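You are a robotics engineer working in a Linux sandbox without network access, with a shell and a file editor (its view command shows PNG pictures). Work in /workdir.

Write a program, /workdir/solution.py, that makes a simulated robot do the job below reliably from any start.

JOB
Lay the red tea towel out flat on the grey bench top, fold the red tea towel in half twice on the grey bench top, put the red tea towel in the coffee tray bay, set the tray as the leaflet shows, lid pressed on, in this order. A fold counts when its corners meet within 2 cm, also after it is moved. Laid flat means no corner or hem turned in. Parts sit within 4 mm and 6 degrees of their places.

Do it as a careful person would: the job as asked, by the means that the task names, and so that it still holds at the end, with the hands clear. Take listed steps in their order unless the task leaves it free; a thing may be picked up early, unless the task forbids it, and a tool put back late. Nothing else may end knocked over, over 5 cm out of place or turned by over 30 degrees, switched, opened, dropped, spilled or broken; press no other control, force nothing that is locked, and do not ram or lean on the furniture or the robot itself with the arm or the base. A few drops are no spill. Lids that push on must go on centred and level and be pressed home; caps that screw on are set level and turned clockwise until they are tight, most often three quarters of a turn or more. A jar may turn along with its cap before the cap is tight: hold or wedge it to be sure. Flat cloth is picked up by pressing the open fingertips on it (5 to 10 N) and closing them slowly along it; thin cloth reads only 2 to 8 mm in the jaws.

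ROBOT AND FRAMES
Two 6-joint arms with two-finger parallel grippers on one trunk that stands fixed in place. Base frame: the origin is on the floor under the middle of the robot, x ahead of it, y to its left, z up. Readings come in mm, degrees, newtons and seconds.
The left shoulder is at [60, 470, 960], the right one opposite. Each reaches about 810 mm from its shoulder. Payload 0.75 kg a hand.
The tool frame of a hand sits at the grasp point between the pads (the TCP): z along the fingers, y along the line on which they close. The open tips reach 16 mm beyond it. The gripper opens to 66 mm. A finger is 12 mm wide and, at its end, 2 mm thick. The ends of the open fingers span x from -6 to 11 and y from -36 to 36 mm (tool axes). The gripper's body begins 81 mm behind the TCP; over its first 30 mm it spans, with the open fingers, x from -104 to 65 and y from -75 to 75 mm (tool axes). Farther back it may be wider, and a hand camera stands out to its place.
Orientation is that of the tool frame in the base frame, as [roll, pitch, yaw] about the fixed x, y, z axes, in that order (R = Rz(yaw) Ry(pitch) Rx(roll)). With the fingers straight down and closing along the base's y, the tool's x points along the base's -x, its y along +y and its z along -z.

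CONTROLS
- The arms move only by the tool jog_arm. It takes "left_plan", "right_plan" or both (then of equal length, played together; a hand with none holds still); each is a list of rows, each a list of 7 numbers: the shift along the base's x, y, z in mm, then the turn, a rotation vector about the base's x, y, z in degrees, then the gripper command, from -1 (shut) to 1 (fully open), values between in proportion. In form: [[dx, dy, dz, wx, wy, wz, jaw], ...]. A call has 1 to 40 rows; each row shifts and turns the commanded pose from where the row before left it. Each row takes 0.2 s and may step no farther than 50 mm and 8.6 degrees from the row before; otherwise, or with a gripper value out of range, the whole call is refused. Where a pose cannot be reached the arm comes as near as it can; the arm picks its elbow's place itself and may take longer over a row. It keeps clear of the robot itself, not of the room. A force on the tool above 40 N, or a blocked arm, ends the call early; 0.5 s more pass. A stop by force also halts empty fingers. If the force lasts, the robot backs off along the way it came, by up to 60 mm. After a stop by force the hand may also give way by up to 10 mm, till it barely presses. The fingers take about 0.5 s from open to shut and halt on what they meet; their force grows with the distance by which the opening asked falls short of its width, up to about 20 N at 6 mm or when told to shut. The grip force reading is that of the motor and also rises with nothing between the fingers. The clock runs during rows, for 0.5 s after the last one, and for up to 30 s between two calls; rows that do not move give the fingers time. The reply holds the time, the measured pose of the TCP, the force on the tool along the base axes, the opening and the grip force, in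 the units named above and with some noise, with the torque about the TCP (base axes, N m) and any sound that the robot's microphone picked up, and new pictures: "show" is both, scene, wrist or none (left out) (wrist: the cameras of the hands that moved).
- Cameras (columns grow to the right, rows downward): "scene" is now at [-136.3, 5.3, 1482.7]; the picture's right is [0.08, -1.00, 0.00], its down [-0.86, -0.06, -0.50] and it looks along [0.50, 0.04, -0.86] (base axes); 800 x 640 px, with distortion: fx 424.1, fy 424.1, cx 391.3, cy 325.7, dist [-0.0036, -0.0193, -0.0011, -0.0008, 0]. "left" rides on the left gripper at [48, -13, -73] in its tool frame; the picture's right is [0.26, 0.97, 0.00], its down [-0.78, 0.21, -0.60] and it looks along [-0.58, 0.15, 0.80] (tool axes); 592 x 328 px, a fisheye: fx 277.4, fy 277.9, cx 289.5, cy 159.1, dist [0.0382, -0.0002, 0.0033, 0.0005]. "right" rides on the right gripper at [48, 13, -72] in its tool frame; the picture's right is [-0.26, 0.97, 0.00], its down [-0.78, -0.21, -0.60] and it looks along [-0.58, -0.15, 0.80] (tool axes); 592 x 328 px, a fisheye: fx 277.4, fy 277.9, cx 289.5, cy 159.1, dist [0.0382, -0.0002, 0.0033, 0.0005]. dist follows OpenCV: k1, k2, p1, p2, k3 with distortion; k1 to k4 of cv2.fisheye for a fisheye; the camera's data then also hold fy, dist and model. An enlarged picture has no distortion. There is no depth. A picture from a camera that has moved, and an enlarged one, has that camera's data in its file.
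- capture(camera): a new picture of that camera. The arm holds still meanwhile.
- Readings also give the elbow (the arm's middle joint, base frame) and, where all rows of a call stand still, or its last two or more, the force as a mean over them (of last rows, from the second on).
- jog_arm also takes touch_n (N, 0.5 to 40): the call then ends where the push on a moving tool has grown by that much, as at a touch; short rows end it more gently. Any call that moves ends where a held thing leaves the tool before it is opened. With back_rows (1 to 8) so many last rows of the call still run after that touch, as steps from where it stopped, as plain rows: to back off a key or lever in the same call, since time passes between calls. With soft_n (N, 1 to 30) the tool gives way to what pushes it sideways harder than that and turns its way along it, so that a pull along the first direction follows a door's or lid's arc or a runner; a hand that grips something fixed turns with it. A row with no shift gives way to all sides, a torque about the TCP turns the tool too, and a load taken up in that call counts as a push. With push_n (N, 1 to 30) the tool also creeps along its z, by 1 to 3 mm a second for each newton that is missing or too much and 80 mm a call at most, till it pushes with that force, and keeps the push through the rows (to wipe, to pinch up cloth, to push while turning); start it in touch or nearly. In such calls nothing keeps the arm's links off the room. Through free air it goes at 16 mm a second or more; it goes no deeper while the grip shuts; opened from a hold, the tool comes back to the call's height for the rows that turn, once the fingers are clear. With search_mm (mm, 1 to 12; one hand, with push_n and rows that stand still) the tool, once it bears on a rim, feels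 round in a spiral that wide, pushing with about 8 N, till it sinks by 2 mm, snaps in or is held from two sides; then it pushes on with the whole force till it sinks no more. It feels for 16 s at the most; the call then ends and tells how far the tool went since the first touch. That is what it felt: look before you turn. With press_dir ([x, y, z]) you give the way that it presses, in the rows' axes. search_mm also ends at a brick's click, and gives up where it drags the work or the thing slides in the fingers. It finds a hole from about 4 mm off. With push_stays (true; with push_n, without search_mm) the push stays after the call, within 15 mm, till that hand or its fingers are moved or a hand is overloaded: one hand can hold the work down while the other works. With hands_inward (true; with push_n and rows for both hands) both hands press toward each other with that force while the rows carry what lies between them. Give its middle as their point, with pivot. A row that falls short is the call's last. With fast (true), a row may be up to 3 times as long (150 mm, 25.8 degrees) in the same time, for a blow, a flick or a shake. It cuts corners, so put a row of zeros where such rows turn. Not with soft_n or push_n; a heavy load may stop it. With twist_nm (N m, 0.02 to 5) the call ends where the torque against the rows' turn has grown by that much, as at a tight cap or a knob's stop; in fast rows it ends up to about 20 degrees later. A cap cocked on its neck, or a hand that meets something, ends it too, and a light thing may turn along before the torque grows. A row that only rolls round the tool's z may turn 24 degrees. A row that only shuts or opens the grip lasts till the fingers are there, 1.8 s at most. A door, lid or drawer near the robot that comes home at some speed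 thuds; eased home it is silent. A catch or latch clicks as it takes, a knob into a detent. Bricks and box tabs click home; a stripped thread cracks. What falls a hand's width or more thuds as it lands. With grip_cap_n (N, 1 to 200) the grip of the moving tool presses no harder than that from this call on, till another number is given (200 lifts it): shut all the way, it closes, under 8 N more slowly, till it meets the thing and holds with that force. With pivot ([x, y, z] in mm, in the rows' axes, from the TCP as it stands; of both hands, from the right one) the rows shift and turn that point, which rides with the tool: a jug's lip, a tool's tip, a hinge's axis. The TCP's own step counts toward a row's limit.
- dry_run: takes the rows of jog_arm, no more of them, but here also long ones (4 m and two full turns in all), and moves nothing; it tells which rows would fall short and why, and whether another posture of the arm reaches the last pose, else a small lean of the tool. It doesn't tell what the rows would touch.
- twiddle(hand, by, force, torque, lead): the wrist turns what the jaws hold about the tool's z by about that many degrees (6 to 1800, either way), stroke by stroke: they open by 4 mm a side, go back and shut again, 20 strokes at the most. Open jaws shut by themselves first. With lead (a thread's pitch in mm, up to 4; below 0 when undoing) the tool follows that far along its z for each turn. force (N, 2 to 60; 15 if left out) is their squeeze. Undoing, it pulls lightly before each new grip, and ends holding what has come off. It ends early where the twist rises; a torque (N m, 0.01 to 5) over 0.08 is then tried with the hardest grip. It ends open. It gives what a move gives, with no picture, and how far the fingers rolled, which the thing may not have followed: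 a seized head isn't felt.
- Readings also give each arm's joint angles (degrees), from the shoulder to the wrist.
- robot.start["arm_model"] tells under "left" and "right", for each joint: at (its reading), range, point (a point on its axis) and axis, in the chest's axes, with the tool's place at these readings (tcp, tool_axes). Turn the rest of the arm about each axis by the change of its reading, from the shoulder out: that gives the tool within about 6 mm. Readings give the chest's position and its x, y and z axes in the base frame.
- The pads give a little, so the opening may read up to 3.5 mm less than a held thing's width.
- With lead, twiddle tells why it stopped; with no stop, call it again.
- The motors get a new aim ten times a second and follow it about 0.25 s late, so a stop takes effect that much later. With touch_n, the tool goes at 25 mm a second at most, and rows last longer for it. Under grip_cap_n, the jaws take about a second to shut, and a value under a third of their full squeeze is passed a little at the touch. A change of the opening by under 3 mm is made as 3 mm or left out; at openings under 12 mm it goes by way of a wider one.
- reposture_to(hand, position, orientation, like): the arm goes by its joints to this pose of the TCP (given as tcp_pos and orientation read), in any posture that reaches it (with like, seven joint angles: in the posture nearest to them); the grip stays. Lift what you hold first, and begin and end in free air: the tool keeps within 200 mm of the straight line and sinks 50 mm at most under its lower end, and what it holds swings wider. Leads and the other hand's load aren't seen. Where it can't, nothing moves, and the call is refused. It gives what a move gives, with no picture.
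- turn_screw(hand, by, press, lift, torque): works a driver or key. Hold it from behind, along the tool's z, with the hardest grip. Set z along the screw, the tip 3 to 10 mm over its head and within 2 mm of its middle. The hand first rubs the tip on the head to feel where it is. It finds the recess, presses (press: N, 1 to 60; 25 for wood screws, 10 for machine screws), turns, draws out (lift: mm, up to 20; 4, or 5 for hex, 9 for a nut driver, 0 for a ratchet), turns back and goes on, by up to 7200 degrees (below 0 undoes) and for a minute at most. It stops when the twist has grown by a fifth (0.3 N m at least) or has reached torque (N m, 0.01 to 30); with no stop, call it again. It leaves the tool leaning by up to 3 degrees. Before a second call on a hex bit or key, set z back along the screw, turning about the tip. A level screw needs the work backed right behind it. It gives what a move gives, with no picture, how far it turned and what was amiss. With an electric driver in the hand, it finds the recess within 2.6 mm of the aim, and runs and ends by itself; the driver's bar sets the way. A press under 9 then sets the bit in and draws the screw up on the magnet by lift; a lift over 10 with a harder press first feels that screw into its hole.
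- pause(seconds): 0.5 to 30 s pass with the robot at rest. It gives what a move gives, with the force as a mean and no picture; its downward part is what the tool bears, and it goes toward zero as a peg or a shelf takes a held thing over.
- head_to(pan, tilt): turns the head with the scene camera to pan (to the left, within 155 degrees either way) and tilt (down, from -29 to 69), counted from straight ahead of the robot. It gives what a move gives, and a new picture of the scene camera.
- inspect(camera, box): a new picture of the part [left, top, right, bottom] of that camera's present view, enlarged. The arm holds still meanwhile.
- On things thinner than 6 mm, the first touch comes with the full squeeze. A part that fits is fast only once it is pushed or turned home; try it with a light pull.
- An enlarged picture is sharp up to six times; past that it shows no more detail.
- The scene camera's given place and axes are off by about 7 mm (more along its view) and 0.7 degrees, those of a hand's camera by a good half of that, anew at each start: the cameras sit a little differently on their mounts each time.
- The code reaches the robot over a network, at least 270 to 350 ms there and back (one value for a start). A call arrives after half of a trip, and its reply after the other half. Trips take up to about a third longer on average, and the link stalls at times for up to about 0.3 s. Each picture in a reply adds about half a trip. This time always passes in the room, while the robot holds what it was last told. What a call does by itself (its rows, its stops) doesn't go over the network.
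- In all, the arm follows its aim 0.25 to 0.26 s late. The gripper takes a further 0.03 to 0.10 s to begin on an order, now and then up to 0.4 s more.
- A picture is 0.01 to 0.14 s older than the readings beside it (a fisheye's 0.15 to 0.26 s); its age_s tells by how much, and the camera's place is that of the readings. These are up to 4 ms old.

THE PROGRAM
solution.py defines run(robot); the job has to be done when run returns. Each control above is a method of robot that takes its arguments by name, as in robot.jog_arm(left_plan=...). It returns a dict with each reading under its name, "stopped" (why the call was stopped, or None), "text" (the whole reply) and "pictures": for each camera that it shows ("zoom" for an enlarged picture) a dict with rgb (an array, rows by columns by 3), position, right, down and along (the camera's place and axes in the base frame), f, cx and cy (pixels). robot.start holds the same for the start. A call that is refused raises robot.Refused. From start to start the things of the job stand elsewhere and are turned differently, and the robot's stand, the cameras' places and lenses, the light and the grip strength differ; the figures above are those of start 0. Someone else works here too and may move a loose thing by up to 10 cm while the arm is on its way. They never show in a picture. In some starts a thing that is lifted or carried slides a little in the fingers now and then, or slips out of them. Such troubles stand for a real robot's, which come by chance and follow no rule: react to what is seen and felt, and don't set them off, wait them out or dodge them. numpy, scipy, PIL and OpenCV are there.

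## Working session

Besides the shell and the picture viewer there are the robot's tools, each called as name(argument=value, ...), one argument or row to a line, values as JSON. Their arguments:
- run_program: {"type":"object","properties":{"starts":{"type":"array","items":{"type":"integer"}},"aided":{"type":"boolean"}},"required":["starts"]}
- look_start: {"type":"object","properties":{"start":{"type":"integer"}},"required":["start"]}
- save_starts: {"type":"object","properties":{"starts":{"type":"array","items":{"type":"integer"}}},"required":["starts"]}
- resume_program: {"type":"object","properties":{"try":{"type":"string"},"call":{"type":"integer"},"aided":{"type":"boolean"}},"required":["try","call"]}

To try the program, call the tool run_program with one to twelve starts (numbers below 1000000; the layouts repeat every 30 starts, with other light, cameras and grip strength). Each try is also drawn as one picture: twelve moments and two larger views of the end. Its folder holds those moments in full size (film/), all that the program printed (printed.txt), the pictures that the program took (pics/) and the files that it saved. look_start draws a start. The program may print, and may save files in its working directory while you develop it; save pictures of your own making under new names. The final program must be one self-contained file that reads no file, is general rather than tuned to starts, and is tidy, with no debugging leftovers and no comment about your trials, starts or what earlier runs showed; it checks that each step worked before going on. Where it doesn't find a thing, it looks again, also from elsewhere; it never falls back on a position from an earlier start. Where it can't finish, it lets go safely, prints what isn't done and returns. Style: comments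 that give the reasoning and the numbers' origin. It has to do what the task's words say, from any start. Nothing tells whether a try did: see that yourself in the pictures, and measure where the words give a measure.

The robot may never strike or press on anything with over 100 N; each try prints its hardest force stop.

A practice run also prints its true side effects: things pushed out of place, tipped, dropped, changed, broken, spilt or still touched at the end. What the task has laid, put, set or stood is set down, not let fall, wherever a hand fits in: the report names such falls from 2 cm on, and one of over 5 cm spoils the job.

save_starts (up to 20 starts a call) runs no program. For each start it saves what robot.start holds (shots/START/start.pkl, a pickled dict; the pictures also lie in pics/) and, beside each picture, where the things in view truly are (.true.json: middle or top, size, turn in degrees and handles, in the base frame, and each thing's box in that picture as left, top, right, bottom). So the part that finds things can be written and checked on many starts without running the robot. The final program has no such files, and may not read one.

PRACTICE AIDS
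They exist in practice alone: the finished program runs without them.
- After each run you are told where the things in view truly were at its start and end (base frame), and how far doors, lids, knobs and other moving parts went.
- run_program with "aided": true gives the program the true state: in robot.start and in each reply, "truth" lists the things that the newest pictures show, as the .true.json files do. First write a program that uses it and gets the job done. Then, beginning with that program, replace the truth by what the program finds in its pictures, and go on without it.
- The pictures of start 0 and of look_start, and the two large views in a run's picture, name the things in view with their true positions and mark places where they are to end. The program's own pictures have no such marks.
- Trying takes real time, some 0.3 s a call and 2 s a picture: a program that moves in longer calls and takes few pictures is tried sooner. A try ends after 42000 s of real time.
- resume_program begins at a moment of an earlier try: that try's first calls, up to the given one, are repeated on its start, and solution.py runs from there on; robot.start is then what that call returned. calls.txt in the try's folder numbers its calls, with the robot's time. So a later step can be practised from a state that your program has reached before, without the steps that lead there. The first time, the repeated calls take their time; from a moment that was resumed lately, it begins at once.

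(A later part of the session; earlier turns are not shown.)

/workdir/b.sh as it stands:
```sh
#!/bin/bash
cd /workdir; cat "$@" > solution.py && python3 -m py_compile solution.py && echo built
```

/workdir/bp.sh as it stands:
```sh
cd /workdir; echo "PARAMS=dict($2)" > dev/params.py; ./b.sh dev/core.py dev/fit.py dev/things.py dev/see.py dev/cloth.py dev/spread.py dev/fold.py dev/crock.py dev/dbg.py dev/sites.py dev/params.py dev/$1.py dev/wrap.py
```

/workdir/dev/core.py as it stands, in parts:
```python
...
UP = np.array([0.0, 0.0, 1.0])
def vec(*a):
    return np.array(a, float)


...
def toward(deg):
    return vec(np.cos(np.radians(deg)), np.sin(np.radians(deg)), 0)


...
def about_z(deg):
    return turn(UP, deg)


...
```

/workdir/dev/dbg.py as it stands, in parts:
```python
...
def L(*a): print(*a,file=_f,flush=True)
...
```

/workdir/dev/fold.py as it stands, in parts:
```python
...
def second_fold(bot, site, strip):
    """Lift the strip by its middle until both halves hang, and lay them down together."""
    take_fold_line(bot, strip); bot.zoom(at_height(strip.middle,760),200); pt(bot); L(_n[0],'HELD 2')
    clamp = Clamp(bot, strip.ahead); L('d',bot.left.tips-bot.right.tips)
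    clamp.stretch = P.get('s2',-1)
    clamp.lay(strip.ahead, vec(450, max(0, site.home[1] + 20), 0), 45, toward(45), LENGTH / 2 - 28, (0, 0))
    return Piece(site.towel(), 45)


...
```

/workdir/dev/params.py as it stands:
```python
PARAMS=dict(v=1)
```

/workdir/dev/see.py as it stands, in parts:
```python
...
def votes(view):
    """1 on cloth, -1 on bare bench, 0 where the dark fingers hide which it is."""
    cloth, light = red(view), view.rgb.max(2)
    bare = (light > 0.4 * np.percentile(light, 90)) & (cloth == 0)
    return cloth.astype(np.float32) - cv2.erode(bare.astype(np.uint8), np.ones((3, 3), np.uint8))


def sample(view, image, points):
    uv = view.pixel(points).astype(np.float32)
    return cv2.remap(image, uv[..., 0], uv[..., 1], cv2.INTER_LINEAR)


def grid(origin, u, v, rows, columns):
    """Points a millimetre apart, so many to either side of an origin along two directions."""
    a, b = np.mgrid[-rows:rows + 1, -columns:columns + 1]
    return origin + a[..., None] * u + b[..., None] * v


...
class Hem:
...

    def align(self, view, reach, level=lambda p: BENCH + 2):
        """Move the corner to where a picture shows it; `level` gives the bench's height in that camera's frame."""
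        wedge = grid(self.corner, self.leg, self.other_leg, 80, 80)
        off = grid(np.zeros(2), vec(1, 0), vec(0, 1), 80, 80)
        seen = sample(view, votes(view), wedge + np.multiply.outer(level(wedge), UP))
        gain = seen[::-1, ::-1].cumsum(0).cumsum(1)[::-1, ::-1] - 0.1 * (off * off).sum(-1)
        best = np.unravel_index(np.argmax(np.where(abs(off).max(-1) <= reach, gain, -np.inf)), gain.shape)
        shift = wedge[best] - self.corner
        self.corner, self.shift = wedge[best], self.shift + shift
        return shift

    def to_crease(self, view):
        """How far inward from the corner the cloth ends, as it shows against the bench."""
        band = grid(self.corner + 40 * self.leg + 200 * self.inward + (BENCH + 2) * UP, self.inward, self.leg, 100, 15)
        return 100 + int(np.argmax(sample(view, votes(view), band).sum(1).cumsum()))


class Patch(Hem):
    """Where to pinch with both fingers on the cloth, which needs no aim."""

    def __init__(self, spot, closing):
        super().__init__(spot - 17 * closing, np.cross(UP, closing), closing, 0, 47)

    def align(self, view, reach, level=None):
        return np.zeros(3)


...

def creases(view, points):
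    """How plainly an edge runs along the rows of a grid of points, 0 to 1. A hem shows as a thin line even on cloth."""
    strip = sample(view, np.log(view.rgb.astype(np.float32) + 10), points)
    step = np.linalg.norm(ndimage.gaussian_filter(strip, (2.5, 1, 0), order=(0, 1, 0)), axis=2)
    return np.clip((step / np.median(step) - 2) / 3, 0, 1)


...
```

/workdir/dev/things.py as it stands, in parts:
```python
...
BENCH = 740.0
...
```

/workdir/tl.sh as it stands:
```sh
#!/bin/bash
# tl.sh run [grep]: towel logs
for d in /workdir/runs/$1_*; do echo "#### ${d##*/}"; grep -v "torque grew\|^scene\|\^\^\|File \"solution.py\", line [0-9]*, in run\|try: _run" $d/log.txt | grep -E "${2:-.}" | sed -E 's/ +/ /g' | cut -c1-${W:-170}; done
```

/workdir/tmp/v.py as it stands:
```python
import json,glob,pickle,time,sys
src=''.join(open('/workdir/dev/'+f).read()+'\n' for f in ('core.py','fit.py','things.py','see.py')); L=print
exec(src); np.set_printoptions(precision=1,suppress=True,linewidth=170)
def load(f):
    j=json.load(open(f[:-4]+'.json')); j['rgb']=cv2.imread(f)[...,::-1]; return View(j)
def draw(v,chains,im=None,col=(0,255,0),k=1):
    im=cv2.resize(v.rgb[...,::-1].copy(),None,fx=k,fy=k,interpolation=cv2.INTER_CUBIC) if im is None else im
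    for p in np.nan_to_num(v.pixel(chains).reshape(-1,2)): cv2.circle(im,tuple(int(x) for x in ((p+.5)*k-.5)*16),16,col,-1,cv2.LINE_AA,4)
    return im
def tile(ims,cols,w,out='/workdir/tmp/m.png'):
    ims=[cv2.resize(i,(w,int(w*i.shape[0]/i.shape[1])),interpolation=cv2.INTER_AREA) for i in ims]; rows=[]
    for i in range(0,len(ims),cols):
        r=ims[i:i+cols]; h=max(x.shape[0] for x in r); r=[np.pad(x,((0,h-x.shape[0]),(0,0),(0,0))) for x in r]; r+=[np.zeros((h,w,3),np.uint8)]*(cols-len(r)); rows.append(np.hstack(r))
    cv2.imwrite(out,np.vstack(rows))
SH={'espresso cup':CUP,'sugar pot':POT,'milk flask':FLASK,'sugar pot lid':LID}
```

```bash
cd /workdir && python3 - <<'E'
import re
s=open('dev/see.py').read()
a=s.index("    def align(self, view, reach, level=lambda p: BENCH + 2):\n        def profile")
b=s.index("def creases(")
new='''    def align(self, view, reach, level=lambda p: BENCH + 2):
        """From high up the whole edge and both ends of the cloth show, from low down the edge between the fingers."""
        seen, high = votes(view), view.position[2] > BENCH + 135

        def profile(origin, way, across, length, breadth):
            band = grid(origin, way, across, length, breadth)
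            return sample(view, seen, band + np.multiply.outer(level(band), UP)).sum(1).cumsum()

        def edge(yaw):
            run = profile(self.corner, about_z(yaw) @ self.leg, about_z(yaw) @ self.inward, reach, self.half - 20 if high else 20)
            return run[-1] - 2 * run.min(), yaw, np.argmin(run) + 0.5 - reach
        _, yaw, inside = max(map(edge, np.arange(-8, 8.1, 0.5) if high else [0]))
        self.leg, self.inward = about_z(yaw) @ self.leg, about_z(yaw) @ self.inward
        shift = inside * self.leg; ends=0
        if high:
            run = profile(self.corner + shift + 40 * self.leg, self.inward, self.leg, self.half + 45, 25)
            doubt = 0.2 * np.arange(-45, 46) ** 2
            ends = np.argmin(run[:91] + doubt) - 44.5, np.argmax(run[-91:] - doubt) - 44.5
            shift = shift + np.clip(np.mean(ends), -reach, reach) * self.inward
        self.corner, self.shift = self.corner + shift, self.shift + shift; L('      edge',inside,'yaw',yaw,'ends',np.array(ends))
        return shift


'''
open('dev/see.py','w').write(s[:a]+new+s[b:])
s=open('dev/fold.py').read()
s=s.replace("vec(450, max(0, site.home[1] + 20), 0), 45, toward(45)","vec(435, max(-15, site.home[1] + 10), 0), 45, toward(45)")
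open('dev/fold.py','w').write(s)
E
./bp.sh e2 "v=1"; cat runs/156*/log.txt | cut -c1-200; cat tmp/lz.py
```

```text
built
   piece [378.7 -26.5] 34  396 x 149 fill 0.946
      edge [16.5 12.5] ends [-28 -10]
      edge [ -9.5 -31.5] ends [ -6 -16]
   STOP 11 stopped in row 14 (left hand): the torque grew by the amount asked; the commanded pose is now the me
   STOP 15 stopped in row 15 (right hand): the torque grew by the amount asked; the commanded pose is now the m
      edge [-24.5  -2.5] ends [ 2 11]
      edge [5.5 5.5] ends 0
      edge [ 2.5 -0.5] ends 0
     l shift [ -7.4 -23. ] [-2.1 14. ] level -0.1 z 747 -1.1/-0.1
      edge [-24.5  17.5] ends [  7 -89]
      edge [12.5 12.5] ends 0
      edge [8.5 5.5] ends 0
      edge [ 2.5 -0.5] ends 0
      edge [3.5 0.5] ends 0
     r shift [  1.6 -21.8] [-17.4 -19.5] level 0.8 z 737 -7.6/-2.4 4.4/-1.3 2.6/4.3
43 CLOSE
     HOLD l d24 w 3.1 f 14
     HOLD r d24 w 3.1 f 32
48  t=556 564,12,1 292,-206,1 288,-204,3 556,-1,1 top 32 open 0.47
48 HELD 2
d [-55.  124.2  -1. ]
50 hang t=564 335,-181,13 340,-242,78 343,-256,86 345,-196,32 top 245 open 0.07
50  563.7 l p [ 252.  -101.9  977.1] F [-3.1 10.3 -2.7] w 3.1 13.8
50  563.7 r p [ 338.5 -222.8  972.4] F [ 5.7  4.1 -0.9] w 3.1 31.7
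52 start t=568 339,-198,1 342,-246,44 351,-264,55 357,-202,1 top 208 open 0.10
55 low t=575 332,-158,8 395,-150,1 402,-172,1 368,-159,4 top 56 open 0.26
55
    59 right hand out of reach, approached as far as the arm can: row 3 (row 3: the arm is stretched; short by 10.0 mm and 0.0 degrees)
   piece [397.4 -45.7] 41  221 x 175 fill 0.876
61 FOLD2 UV (-53 35 8) (0 0 1) (-9 -21 1) (-27 10 4) top 28 MAX 72
# lz.py cols kind RUN_start:idx,idx ... whole pictures by (negative) index among that kind
exec(open('/workdir/tmp/v.py').read())
ims=[]; cols=int(sys.argv[1]); w=min(1280//cols,500)
for a in sys.argv[2:]:
    d,s,ps=a.split(':')
    F=sorted(glob.glob('/workdir/runs/%s/pics/*_%s*.png'%(d.replace('s','_start') if 's' in d else d+'_*',s)),key=lambda f:int(f.split('/')[-1].split('_')[0]))
    for p in ps.split(','):
        if not -len(F)<=int(p)<len(F): continue
        f=F[int(p)]; im=cv2.imread(f)
        if s in 'lr': im=im[:,90:500]
        im=cv2.resize(im,(w,int(w*.8)),interpolation=cv2.INTER_AREA)
        im=(255*(im/255.)**.8).astype(np.uint8); cv2.putText(im,d+' '+f.split('/')[-1][:-4],(3,14),0,.45,(0,255,255),1); ims.append(im)
tile(ims,cols,w)
```

resume_program(
  try="runs/152_start32",
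  call=245,
  aided=true,
)

```text
start 32: the program ran to its end; ended at 605 s after 73 calls; force stops 0; side effects: none; picture: runs/157_start32/film.png
truly, at the start (base frame, mm): red tea towel middle [332.0, 327.0, 761.0], its own corners [[353.0, 397.0, 743.0], [428.0, 305.0, 763.0], [341.0, 194.0, 741.0], [248.0, 415.0, 741.0]], 26% lying open; grey bench top top [575.0, 10.0, 740.0], turned -90.0 degrees; coffee tray bay top [395.0, -17.0, 745.0], turned -90.0 degrees; espresso cup middle [280.0, -345.0, 777.0], turned -94.0 degrees; espresso cup middle [364.0, -351.0, 777.0], turned -94.0 degrees; espresso cup middle [275.0, -429.0, 777.0], turned -94.0 degrees; espresso cup middle [345.0, -438.0, 777.0], turned 4.0 degrees; sugar pot middle [448.0, -356.0, 779.0], turned -94.0 degrees; milk flask middle [535.0, -395.0, 786.0], turned 73.0 degrees; sugar pot lid middle [455.0, -427.0, 762.0], turned 178.0 degrees; coffee tray middle [395.0, -100.0, 755.0], turned -90.0 degrees; crockery board middle [397.0, -395.0, 744.0], turned -94.0 degrees; leaflet middle [705.0, -180.0, 873.0], turned -90.0 degrees
truly, at the end (base frame, mm): red tea towel middle [339.0, -52.0, 754.0], its own corners [[309.0, -108.0, 741.0], [210.0, -12.0, 741.0], [346.0, -173.0, 742.0], [378.0, -189.0, 745.0]], 35% lying open; grey bench top top [575.0, 10.0, 740.0], turned -90.0 degrees; coffee tray bay top [396.0, 535.0, 745.0], turned -91.0 degrees; espresso cup middle [280.0, -345.0, 777.0], turned -94.0 degrees; espresso cup middle [364.0, -351.0, 777.0], turned -94.0 degrees; espresso cup middle [275.0, -429.0, 777.0], turned -94.0 degrees; espresso cup middle [345.0, -438.0, 777.0], turned 4.0 degrees; sugar pot middle [448.0, -356.0, 779.0], turned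 -94.0 degrees; milk flask middle [535.0, -395.0, 786.0], turned 73.0 degrees; sugar pot lid middle [455.0, -427.0, 762.0], turned 178.0 degrees; coffee tray middle [394.0, 452.0, 755.0], turned -91.0 degrees; crockery board middle [397.0, -395.0, 744.0], turned -94.0 degrees
```

```bash
cd /workdir && ./tl.sh 157; python3 tmp/lz.py 3 157:z:-4,-3,-2,-1 157:r:1,-1
```

```text
#### 157_start32
 piece [378.7 -26.5] 34 396 x 149 fill 0.946
 edge 14.5 yaw 2.0 ends [-28.5 -10.5]
 edge -11.5 yaw -1.0 ends [ 1.5 -12.5]
 edge -1.5 yaw 0.5 ends [-0.5 -1.5]
 edge -3.5 yaw 0 ends 0
 edge -0.5 yaw 0 ends 0
 edge -7.5 yaw 0 ends 0
 edge -7.5 yaw 0 ends 0
 l shift [ -7.3 -23.2] [-1.7 0.6] level 0.1 z 747 4.7/-2.1 6.0/0.9 -0.1/0.7
 edge 25.5 yaw -6.0 ends [ -5.5 -17.5]
 edge 8.5 yaw 0 ends 0
 edge 1.5 yaw 0 ends 0
 edge 2.5 yaw 0 ends 0
 edge -2.5 yaw 0 ends 0
 r shift [ 1.7 -12.6] [-21.8 17.5] level 0.4 z 738 -2.5/-0.8 2.9/5.8 4.7/-0.4
55 CLOSE
 HOLD l d24 w 3.1 f 7
 HOLD r d24 w 9.0 f 30
60 t=571 553,-7,1 241,-158,1 240,-153,3 546,-14,1 top 21 open 0.45
60 HELD 2
d [-64.7 97.3 11. ]
62 hang t=579 308,-107,1 191,-68,8 299,-194,41 317,-246,52 top 234 open 0.14
62 578.8 l p [ 238.6 -124.9 980.3] F [-2.8 10.2 -3.7] w 2.3 5.0
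62 578.8 r p [ 325. -224.5 963.1] F [2.7 4.4 0.9] w 9.0 29.6
64 start t=583 308,-106,1 194,-73,1 303,-193,7 333,-242,19 top 201 open 0.15
67 low t=590 309,-108,1 210,-12,1 346,-172,2 378,-188,5 top 47 open 0.33
67
 piece [351.2 -29.7] 47 202 x 244 fill 0.784
73 FOLD2 UV (0 0 1) (3 138 1) (-22 -71 2) (-12 -106 5) top 44 MAX 244
```

View /workdir/tmp/m.png

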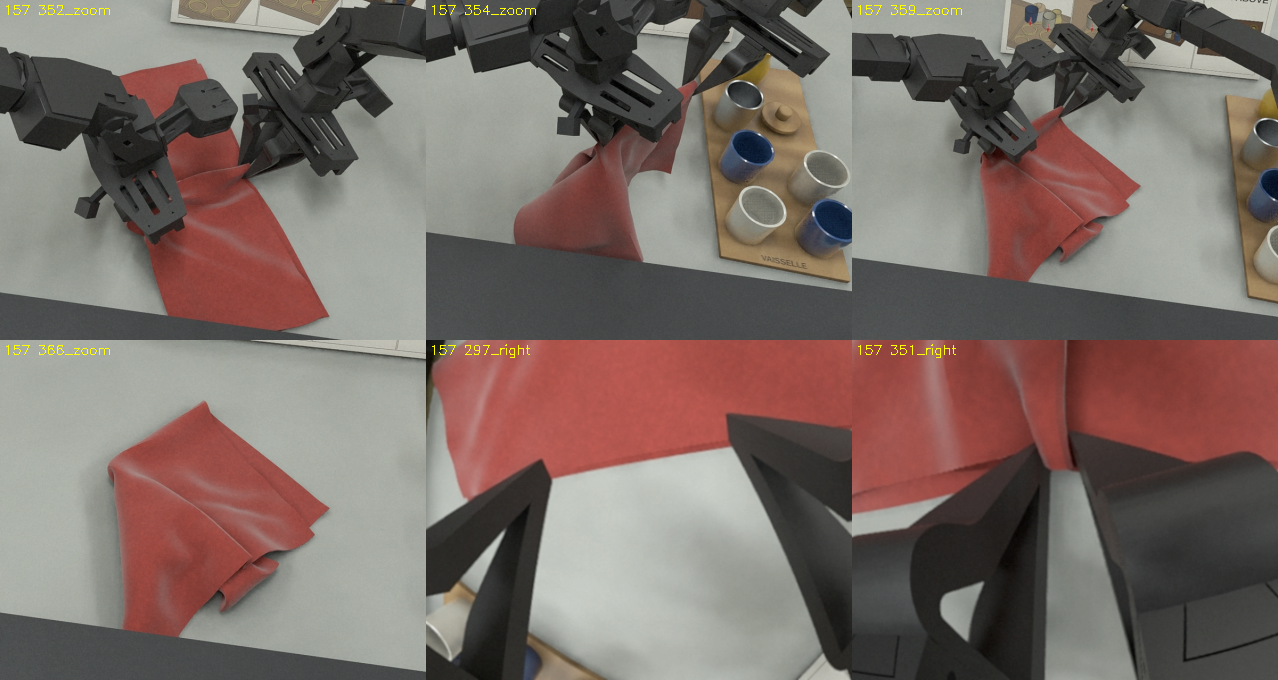

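```bash
cd /workdir; sed -n '/^def slew/,/^# Into the bay/p' dev/fold_flip.py; W=190 ./tl.sh 136 'FOLD|HOLD . d2[0-9] w.*\(.*\(|SLEW|HELD 2|low|UNDONE' | awk '/####/{print;p=0} /FOLD1/{p=1} p'
```

```text
def slew(bot, site, strip):
    """Turn the strip on the bench until one end points at the robot, where both hands reach it."""
    near, ahead = strip_place(bot, site)
    middle, half = near + LENGTH / 2 * toward(ahead), LENGTH / 2 - 40
    drag(bot, {arm: [strip.middle + t * (middle - strip.middle)    # drawn apart a little, so that it stays smooth
                     + arm.side * (half + 3 * (t > 0)) * toward(strip.ahead + t * (ahead - strip.ahead)) for t in np.linspace(0, 1, 10)]
               for arm in (bot.left, bot.right)})
    return Piece(site.towel(), ahead)


def second_fold(bot, site, strip):
    """Turn the strip's near end over onto its far one, swinging it round toward straight ahead on the way."""
    arms, was = (bot.left, bot.right), strip.ahead
    hems = {arm: end_pinch(arm, corner.point, was) for arm, corner in zip(arms, strip.spread.quad(was))}
    # The towel's corners are on the right. That hand goes first, as it must stand upright to catch both alike.
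    left, right = arms
    Rs = end_grips(bot, hems[left].spot, was)
    pinch(bot, {right: hems[right]}, {right: upright(right, hems[right].spot, toward(was), side=was - 90)}, thick=2)
    right.go(right.tips - 16 * UP - Rs[right] @ TIPS, Rs[right], step=8, twist=4)
    pinch(bot, {left: hems[left]}, Rs, thick=2); L(_n[0],'HELD 2'); pf(bot,'held')
    right.go(right.p + 16 * UP)
    bot.move({arm: [(arm.p + 35 * UP, None)] for arm in arms}, step=14)
    pair = Pair(bot, dist(bot.left.tips, bot.right.tips), {arm: end_grip(arm, 0) for arm in arms})
    start, ahead = flat(bot.left.tips + bot.right.tips) / 2, max(0, was - 35)
    u, rise = toward(ahead), LENGTH / 2 - 28
    foot = vec(max(280, site.edge + 25), start[1] - P.get('fy',30), BENCH)
    # The crease of doubled cloth stays where the highest lift puts it, so it is laid back and down before going over.
    pair.go((at_height((start + foot) / 2, BENCH + 0.7 * rise), (2 * was + ahead) / 3, -7),
            (foot + (rise + 58) * UP, ahead, -13), (foot - 25 * u + (rise + 12) * UP, ahead, -18),
            (foot - 28 * u + (rise - 22) * UP, ahead, -18), step=14)
    corners, ahead = far_corners(bot, hems, foot + LENGTH / 2 * toward(ahead + 12), ahead + 12, strip.width)
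    for corner in corners.values():
        corner.depth -= 6
    end, u = sum(corner.grasp for corner in corners.values()) / 2, toward(ahead)
    pair.go(*[(at_height(end - (5 + short * rise) * u, BENCH + height * rise), ahead, -22)
              for short, height in ((0.85, 0.8), (0.55, 0.55))], step=11)
    come_down(bot, pair, corners, ahead, -22, [(52, 55), (24, 38), (9, 24)]); bot.zoom(at_height(end-80*u,750),170); pf(bot,'low'); L('ahead',ahead,bot.left.tips,bot.right.tips)
    let_down(bot, arms)
    return Piece(site.towel(), ahead)


def let_down(bot, arms):
    bot.move({arm: [(arm.p, None)] for arm in arms}, width=34)
    bot.call("pause", seconds=0.5)
    bot.move({arm: [(arm.p - 50 * arm.R[:, 2], None)] for arm in arms}, step=12)
    park(bot, *arms)


# ---------------------------------------------------------------------------
# Into the bay
#### 136_start0
#### 136_start1
231 FOLD1 t=418 516,196,1 510,-197,1 506,-196,3 519,194,2 top 11 open 0.52 GAP 4.0 5.0
241 SLEWED t=452 737,109,1 407,-110,1 405,-107,3 737,106,2 top 11 open 0.52 GAP 3.0 4.0
 HOLD r d24 w 2.2 f 16 (27 -10 7) (18 -2 17)
274 HELD 2
288 low t=538 530,-54,1 495,-67,23 505,-64,35 529,-57,2 top 47 open 0.25 GAP 3.0 16.0 43.0
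294 FOLD2 UV (0 0 1) (-3 -3 12) (9 0 4) (-2 -3 2) top 29 MAX 15
#### 136_start10
#### 136_start11
285 FOLD1 t=554 501,-158,1 502,236,1 501,232,3 496,-152,14 top 14 open 0.52 GAP 5.0 15.0
295 SLEWED t=589 394,-70,1 690,193,1 686,192,4 394,-62,13 top 13 open 0.52 GAP 5.0 14.0
 HOLD r d24 w 1.8 f 17 (25 -15 -8) (10 -1 24)
327 HELD 2
341 low t=677 354,-7,18 519,-9,1 510,-17,3 484,-22,42 top 49 open 0.27 GAP 12.0 47.0
347 FOLD2 UV (-155 65 17) (0 0 1) (-11 -4 2) (-11 -5 3) top 40 MAX 169
#### 136_start13
281 FOLD1 t=492 518,199,1 494,-196,5 496,-190,7 516,188,14 top 18 open 0.51 GAP 7.0 17.0
291 SLEWED t=526 688,185,1 353,-31,3 358,-29,6 678,179,14 top 18 open 0.52 GAP 6.0 17.0
 HOLD r d24 w 1.8 f 22 (16 -16 -4) (22 -5 0)
334 HELD 2
348 low t=627 518,55,1 334,165,6 504,36,22 509,48,13 top 46 open 0.26 GAP 16.0 17.0
354 FOLD2 UV (0 0 1) (-145 158 6) (-20 -7 36) (-10 -5 12) top 36 MAX 214
#### 136_start2
#### 136_start3
196 FOLD1 t=354 498,-206,3 479,165,18 486,171,1 507,-214,2 top 18 open 0.51 GAP 12.0 19.0
206 SLEWED t=391 424,-121,3 752,83,3 751,81,1 423,-132,2 top 15 open 0.51 GAP 3.0 11.0
 HOLD r d24 w 3.2 f 17 (26 14 17) (23 4 18)
259 HELD 2
273 low t=508 490,-97,23 498,-86,4 498,-83,1 483,-93,31 top 45 open 0.25 GAP 4.0 11.0 35.0
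279 FOLD2 UV (-7 -14 22) (-3 -3 6) (0 0 1) (-6 -15 26) top 41 MAX 30
#### 136_start4
613 FOLD1 t=1104 476,246,6 502,-140,6 504,-152,5 489,238,1 top 16 open 0.52 GAP 12.0 16.0
623 SLEWED t=1139 686,194,6 383,-43,7 375,-52,6 687,178,1 top 15 open 0.52 GAP 12.0 17.0
 HOLD r d24 w 2.8 f 16 (20 -2 -5) (28 -1 -1)
661 HELD 2
675 low t=1235 520,1,7 495,5,16 501,-2,15 521,-5,1 top 50 open 0.25 GAP 9.0 9.0 32.0
681 FOLD2 UV (2 6 6) (24 18 13) (8 26 10) (0 0 1) top 46 MAX 33
#### 136_start5
#### 136_start6
235 FOLD1 t=427 497,-206,1 514,178,1 507,181,2 497,-212,2 top 15 open 0.51 GAP 6.0 8.0
245 SLEWED t=462 405,-71,1 694,190,1 691,197,2 401,-74,2 top 15 open 0.52 GAP 5.0 8.0
 HOLD r d24 w 1.8 f 18 (24 -19 -7) (10 1 26)
282 HELD 2
296 low t=559 414,-44,6 513,-28,1 511,-33,2 486,-45,42 top 50 open 0.27 GAP 5.0 49.0
302 FOLD2 UV (-102 11 6) (0 0 2) (-3 -4 2) (-6 -16 2) top 47 MAX 102
#### 136_start7
380 FOLD1 t=700 484,161,3 502,-219,13 478,-223,33 486,150,3 top 33 open 0.51 GAP 11.0 31.0
390 SLEWED t=737 731,106,3 391,-77,13 380,-73,22 723,100,2 top 22 open 0.52 GAP 10.0 15.0
 HOLD r d24 w 3.0 f 15 (23 1 -1) (7 -4 24)
435 HELD 2
449 low t=844 515,-50,3 475,-61,13 482,-62,39 507,-55,3 top 50 open 0.25 GAP 9.0 27.0 50.0
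455 FOLD2 UV (0 0 1) (-11 -2 10) (28 -0 14) (-9 -2 3) top 39 MAX 39
#### 136_start8
192 FOLD1 t=345 495,197,13 519,-192,2 516,-194,1 497,197,4 top 13 open 0.52 GAP 4.0 9.0
202 SLEWED t=380 702,161,7 371,-57,2 368,-55,1 699,159,5 top 9 open 0.52 GAP 4.0 4.0
 HOLD r d24 w 1.9 f 19 (17 0 21) (24 0 -8)
233 HELD 2
247 low t=466 517,-26,4 489,-34,35 397,-21,4 515,-27,3 top 48 open 0.26 GAP 2.0 42.0
253 FOLD2 UV (2 1 2) (2 -6 5) (-116 33 4) (0 0 1) top 48 MAX 123
```

```bash
cd /workdir && sed -n '/^def try_pinch/,/^def pinch/p' dev/cloth_136.py; ls runs/136_start1 runs/134_start9 runs/151_start32 | head -40; nproc; free -g; python3 -c "import numba" ; pip list 2>/dev/null | head -50
```

```text
def try_pinch(bot, hems, Rs, thick):
    Rs, skid, touch, plans = dict(Rs), {}, {}, {}

    def over(arm, height, tilt=0):
        R = leaning(Rs[arm], hems[arm].inward, tilt)
        return at_height(hems[arm].spot - skid.get(arm, 0), height) - R @ TIPS, R

    def aim(arm, reach):
        slope = Rs[arm][2, 1] * flat(Rs[arm][:, 1])
        return hems[arm].align(arm.look(), reach, lambda p: touch[arm] + (p - arm.tips) @ slope)
    bot.move({arm: travel(arm, *over(arm, BENCH + 45, -9), 880 if dist(arm.tips, hem.spot) > 50 else 0)
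              for arm, hem in hems.items()}, width=FULL_WIDTH, step=45)
    for arm, hem in hems.items():
        arm.calibrate()
        hem.f=hem.align(arm.look(), 32)
    for arm, hem in hems.items():
        # The hand's true lean is off by some degrees, and a finger that hovers catches nothing. So it lands
        # on its inner finger and rolls over until the torque tells that the outer one bears too.
        arm.move(over(arm, BENCH + 25, -9), over(arm, BENCH + 13, -9), step=12, width=hem.width + 6)
        arm.rows(still(arm, 6), **pressing(6))
        arm.rows([[0, 0, 0, *(0.8 * np.cross(hem.inward, UP)), arm.jaw]] * 23, twist_nm=0.15, **pressing(6))
        hem.lv=rotation_vector(arm.R@Rs[arm].T)@np.cross(hem.inward,UP)
        Rs[arm], touch[arm] = arm.R, arm.tips[2]
        skid[arm] = 5 * toward(arm.bearing(arm.tips))   # the soft arm slides outward as it presses
        arm.move((arm.p + 20 * UP, None), over(arm, touch[arm] + 14), step=12, width=hem.width)
    for arm, hem in hems.items():
        f=aim(arm, 25); o=[]
        for last in (False, False, True):
            arm.settle(*over(arm, touch[arm] + 6), within=1, tries=3, step=8)
            arm.rows(still(arm, 8), **pressing(12))
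            aim(arm, 8)
            miss = flat(arm.tips) - hem.spot; o+=['%.1f/%.1f'%(miss@hem.inward,miss@hem.leg)]
            if last or abs(miss @ hem.inward) < hem.leeway and abs(miss @ hem.leg) < 3 * hem.leeway:
                break
            skid[arm] += miss
            arm.go(arm.p + 14 * UP, step=8)
        L('    ',arm.name[0],'shift',hem.f[:2],f[:2],'level %.1f z %.0f miss'%(hem.lv,touch[arm]),*o)
        # Closing, the hand follows so that the inner finger keeps its place, and rolls to keep the outer one down.
        widths = np.append(np.linspace(arm.width, 12, 7), [0, 0, 0])
        rolls = np.diff(np.degrees(thick / np.maximum(widths, 14))) + 0.3 * (np.arange(9) == 0)
        plans[arm] = still(arm, 4) + [[*(less / 2 * hem.inward), *(roll * np.cross(hem.inward, UP)), jaw_for(width)]
                                      for less, roll, width in zip(-np.diff(widths), rolls, widths[1:])]
    bot.rows(plans, grip_cap_n=18, **pressing(12)); w=[a.width for a in hems]
    bot.move({arm: [(arm.p + 30 * UP, None)] for arm in hems}, step=8); [held(a,hems[a]) for a in hems]


def pinch(bot, hems, Rs=None, thick=1.0, tries=3):
runs/134_start9:
calls.txt
film.png
log.txt
printed.txt
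solution.py

runs/136_start1:
calls.txt
film.png
log.txt
printed.txt
solution.py

runs/151_start32:
calls.txt
dbg001.png
film.png
log.txt
printed.txt
solution.py
2
               total        used        free      shared  buff/cache   available
Mem:               3           0           3           0           0           3
Swap:              0           0           0Traceback (most recent call last):
  File "<string>", line 1, in <module>
    import numba
ModuleNotFoundError: No module named 'numba'
```

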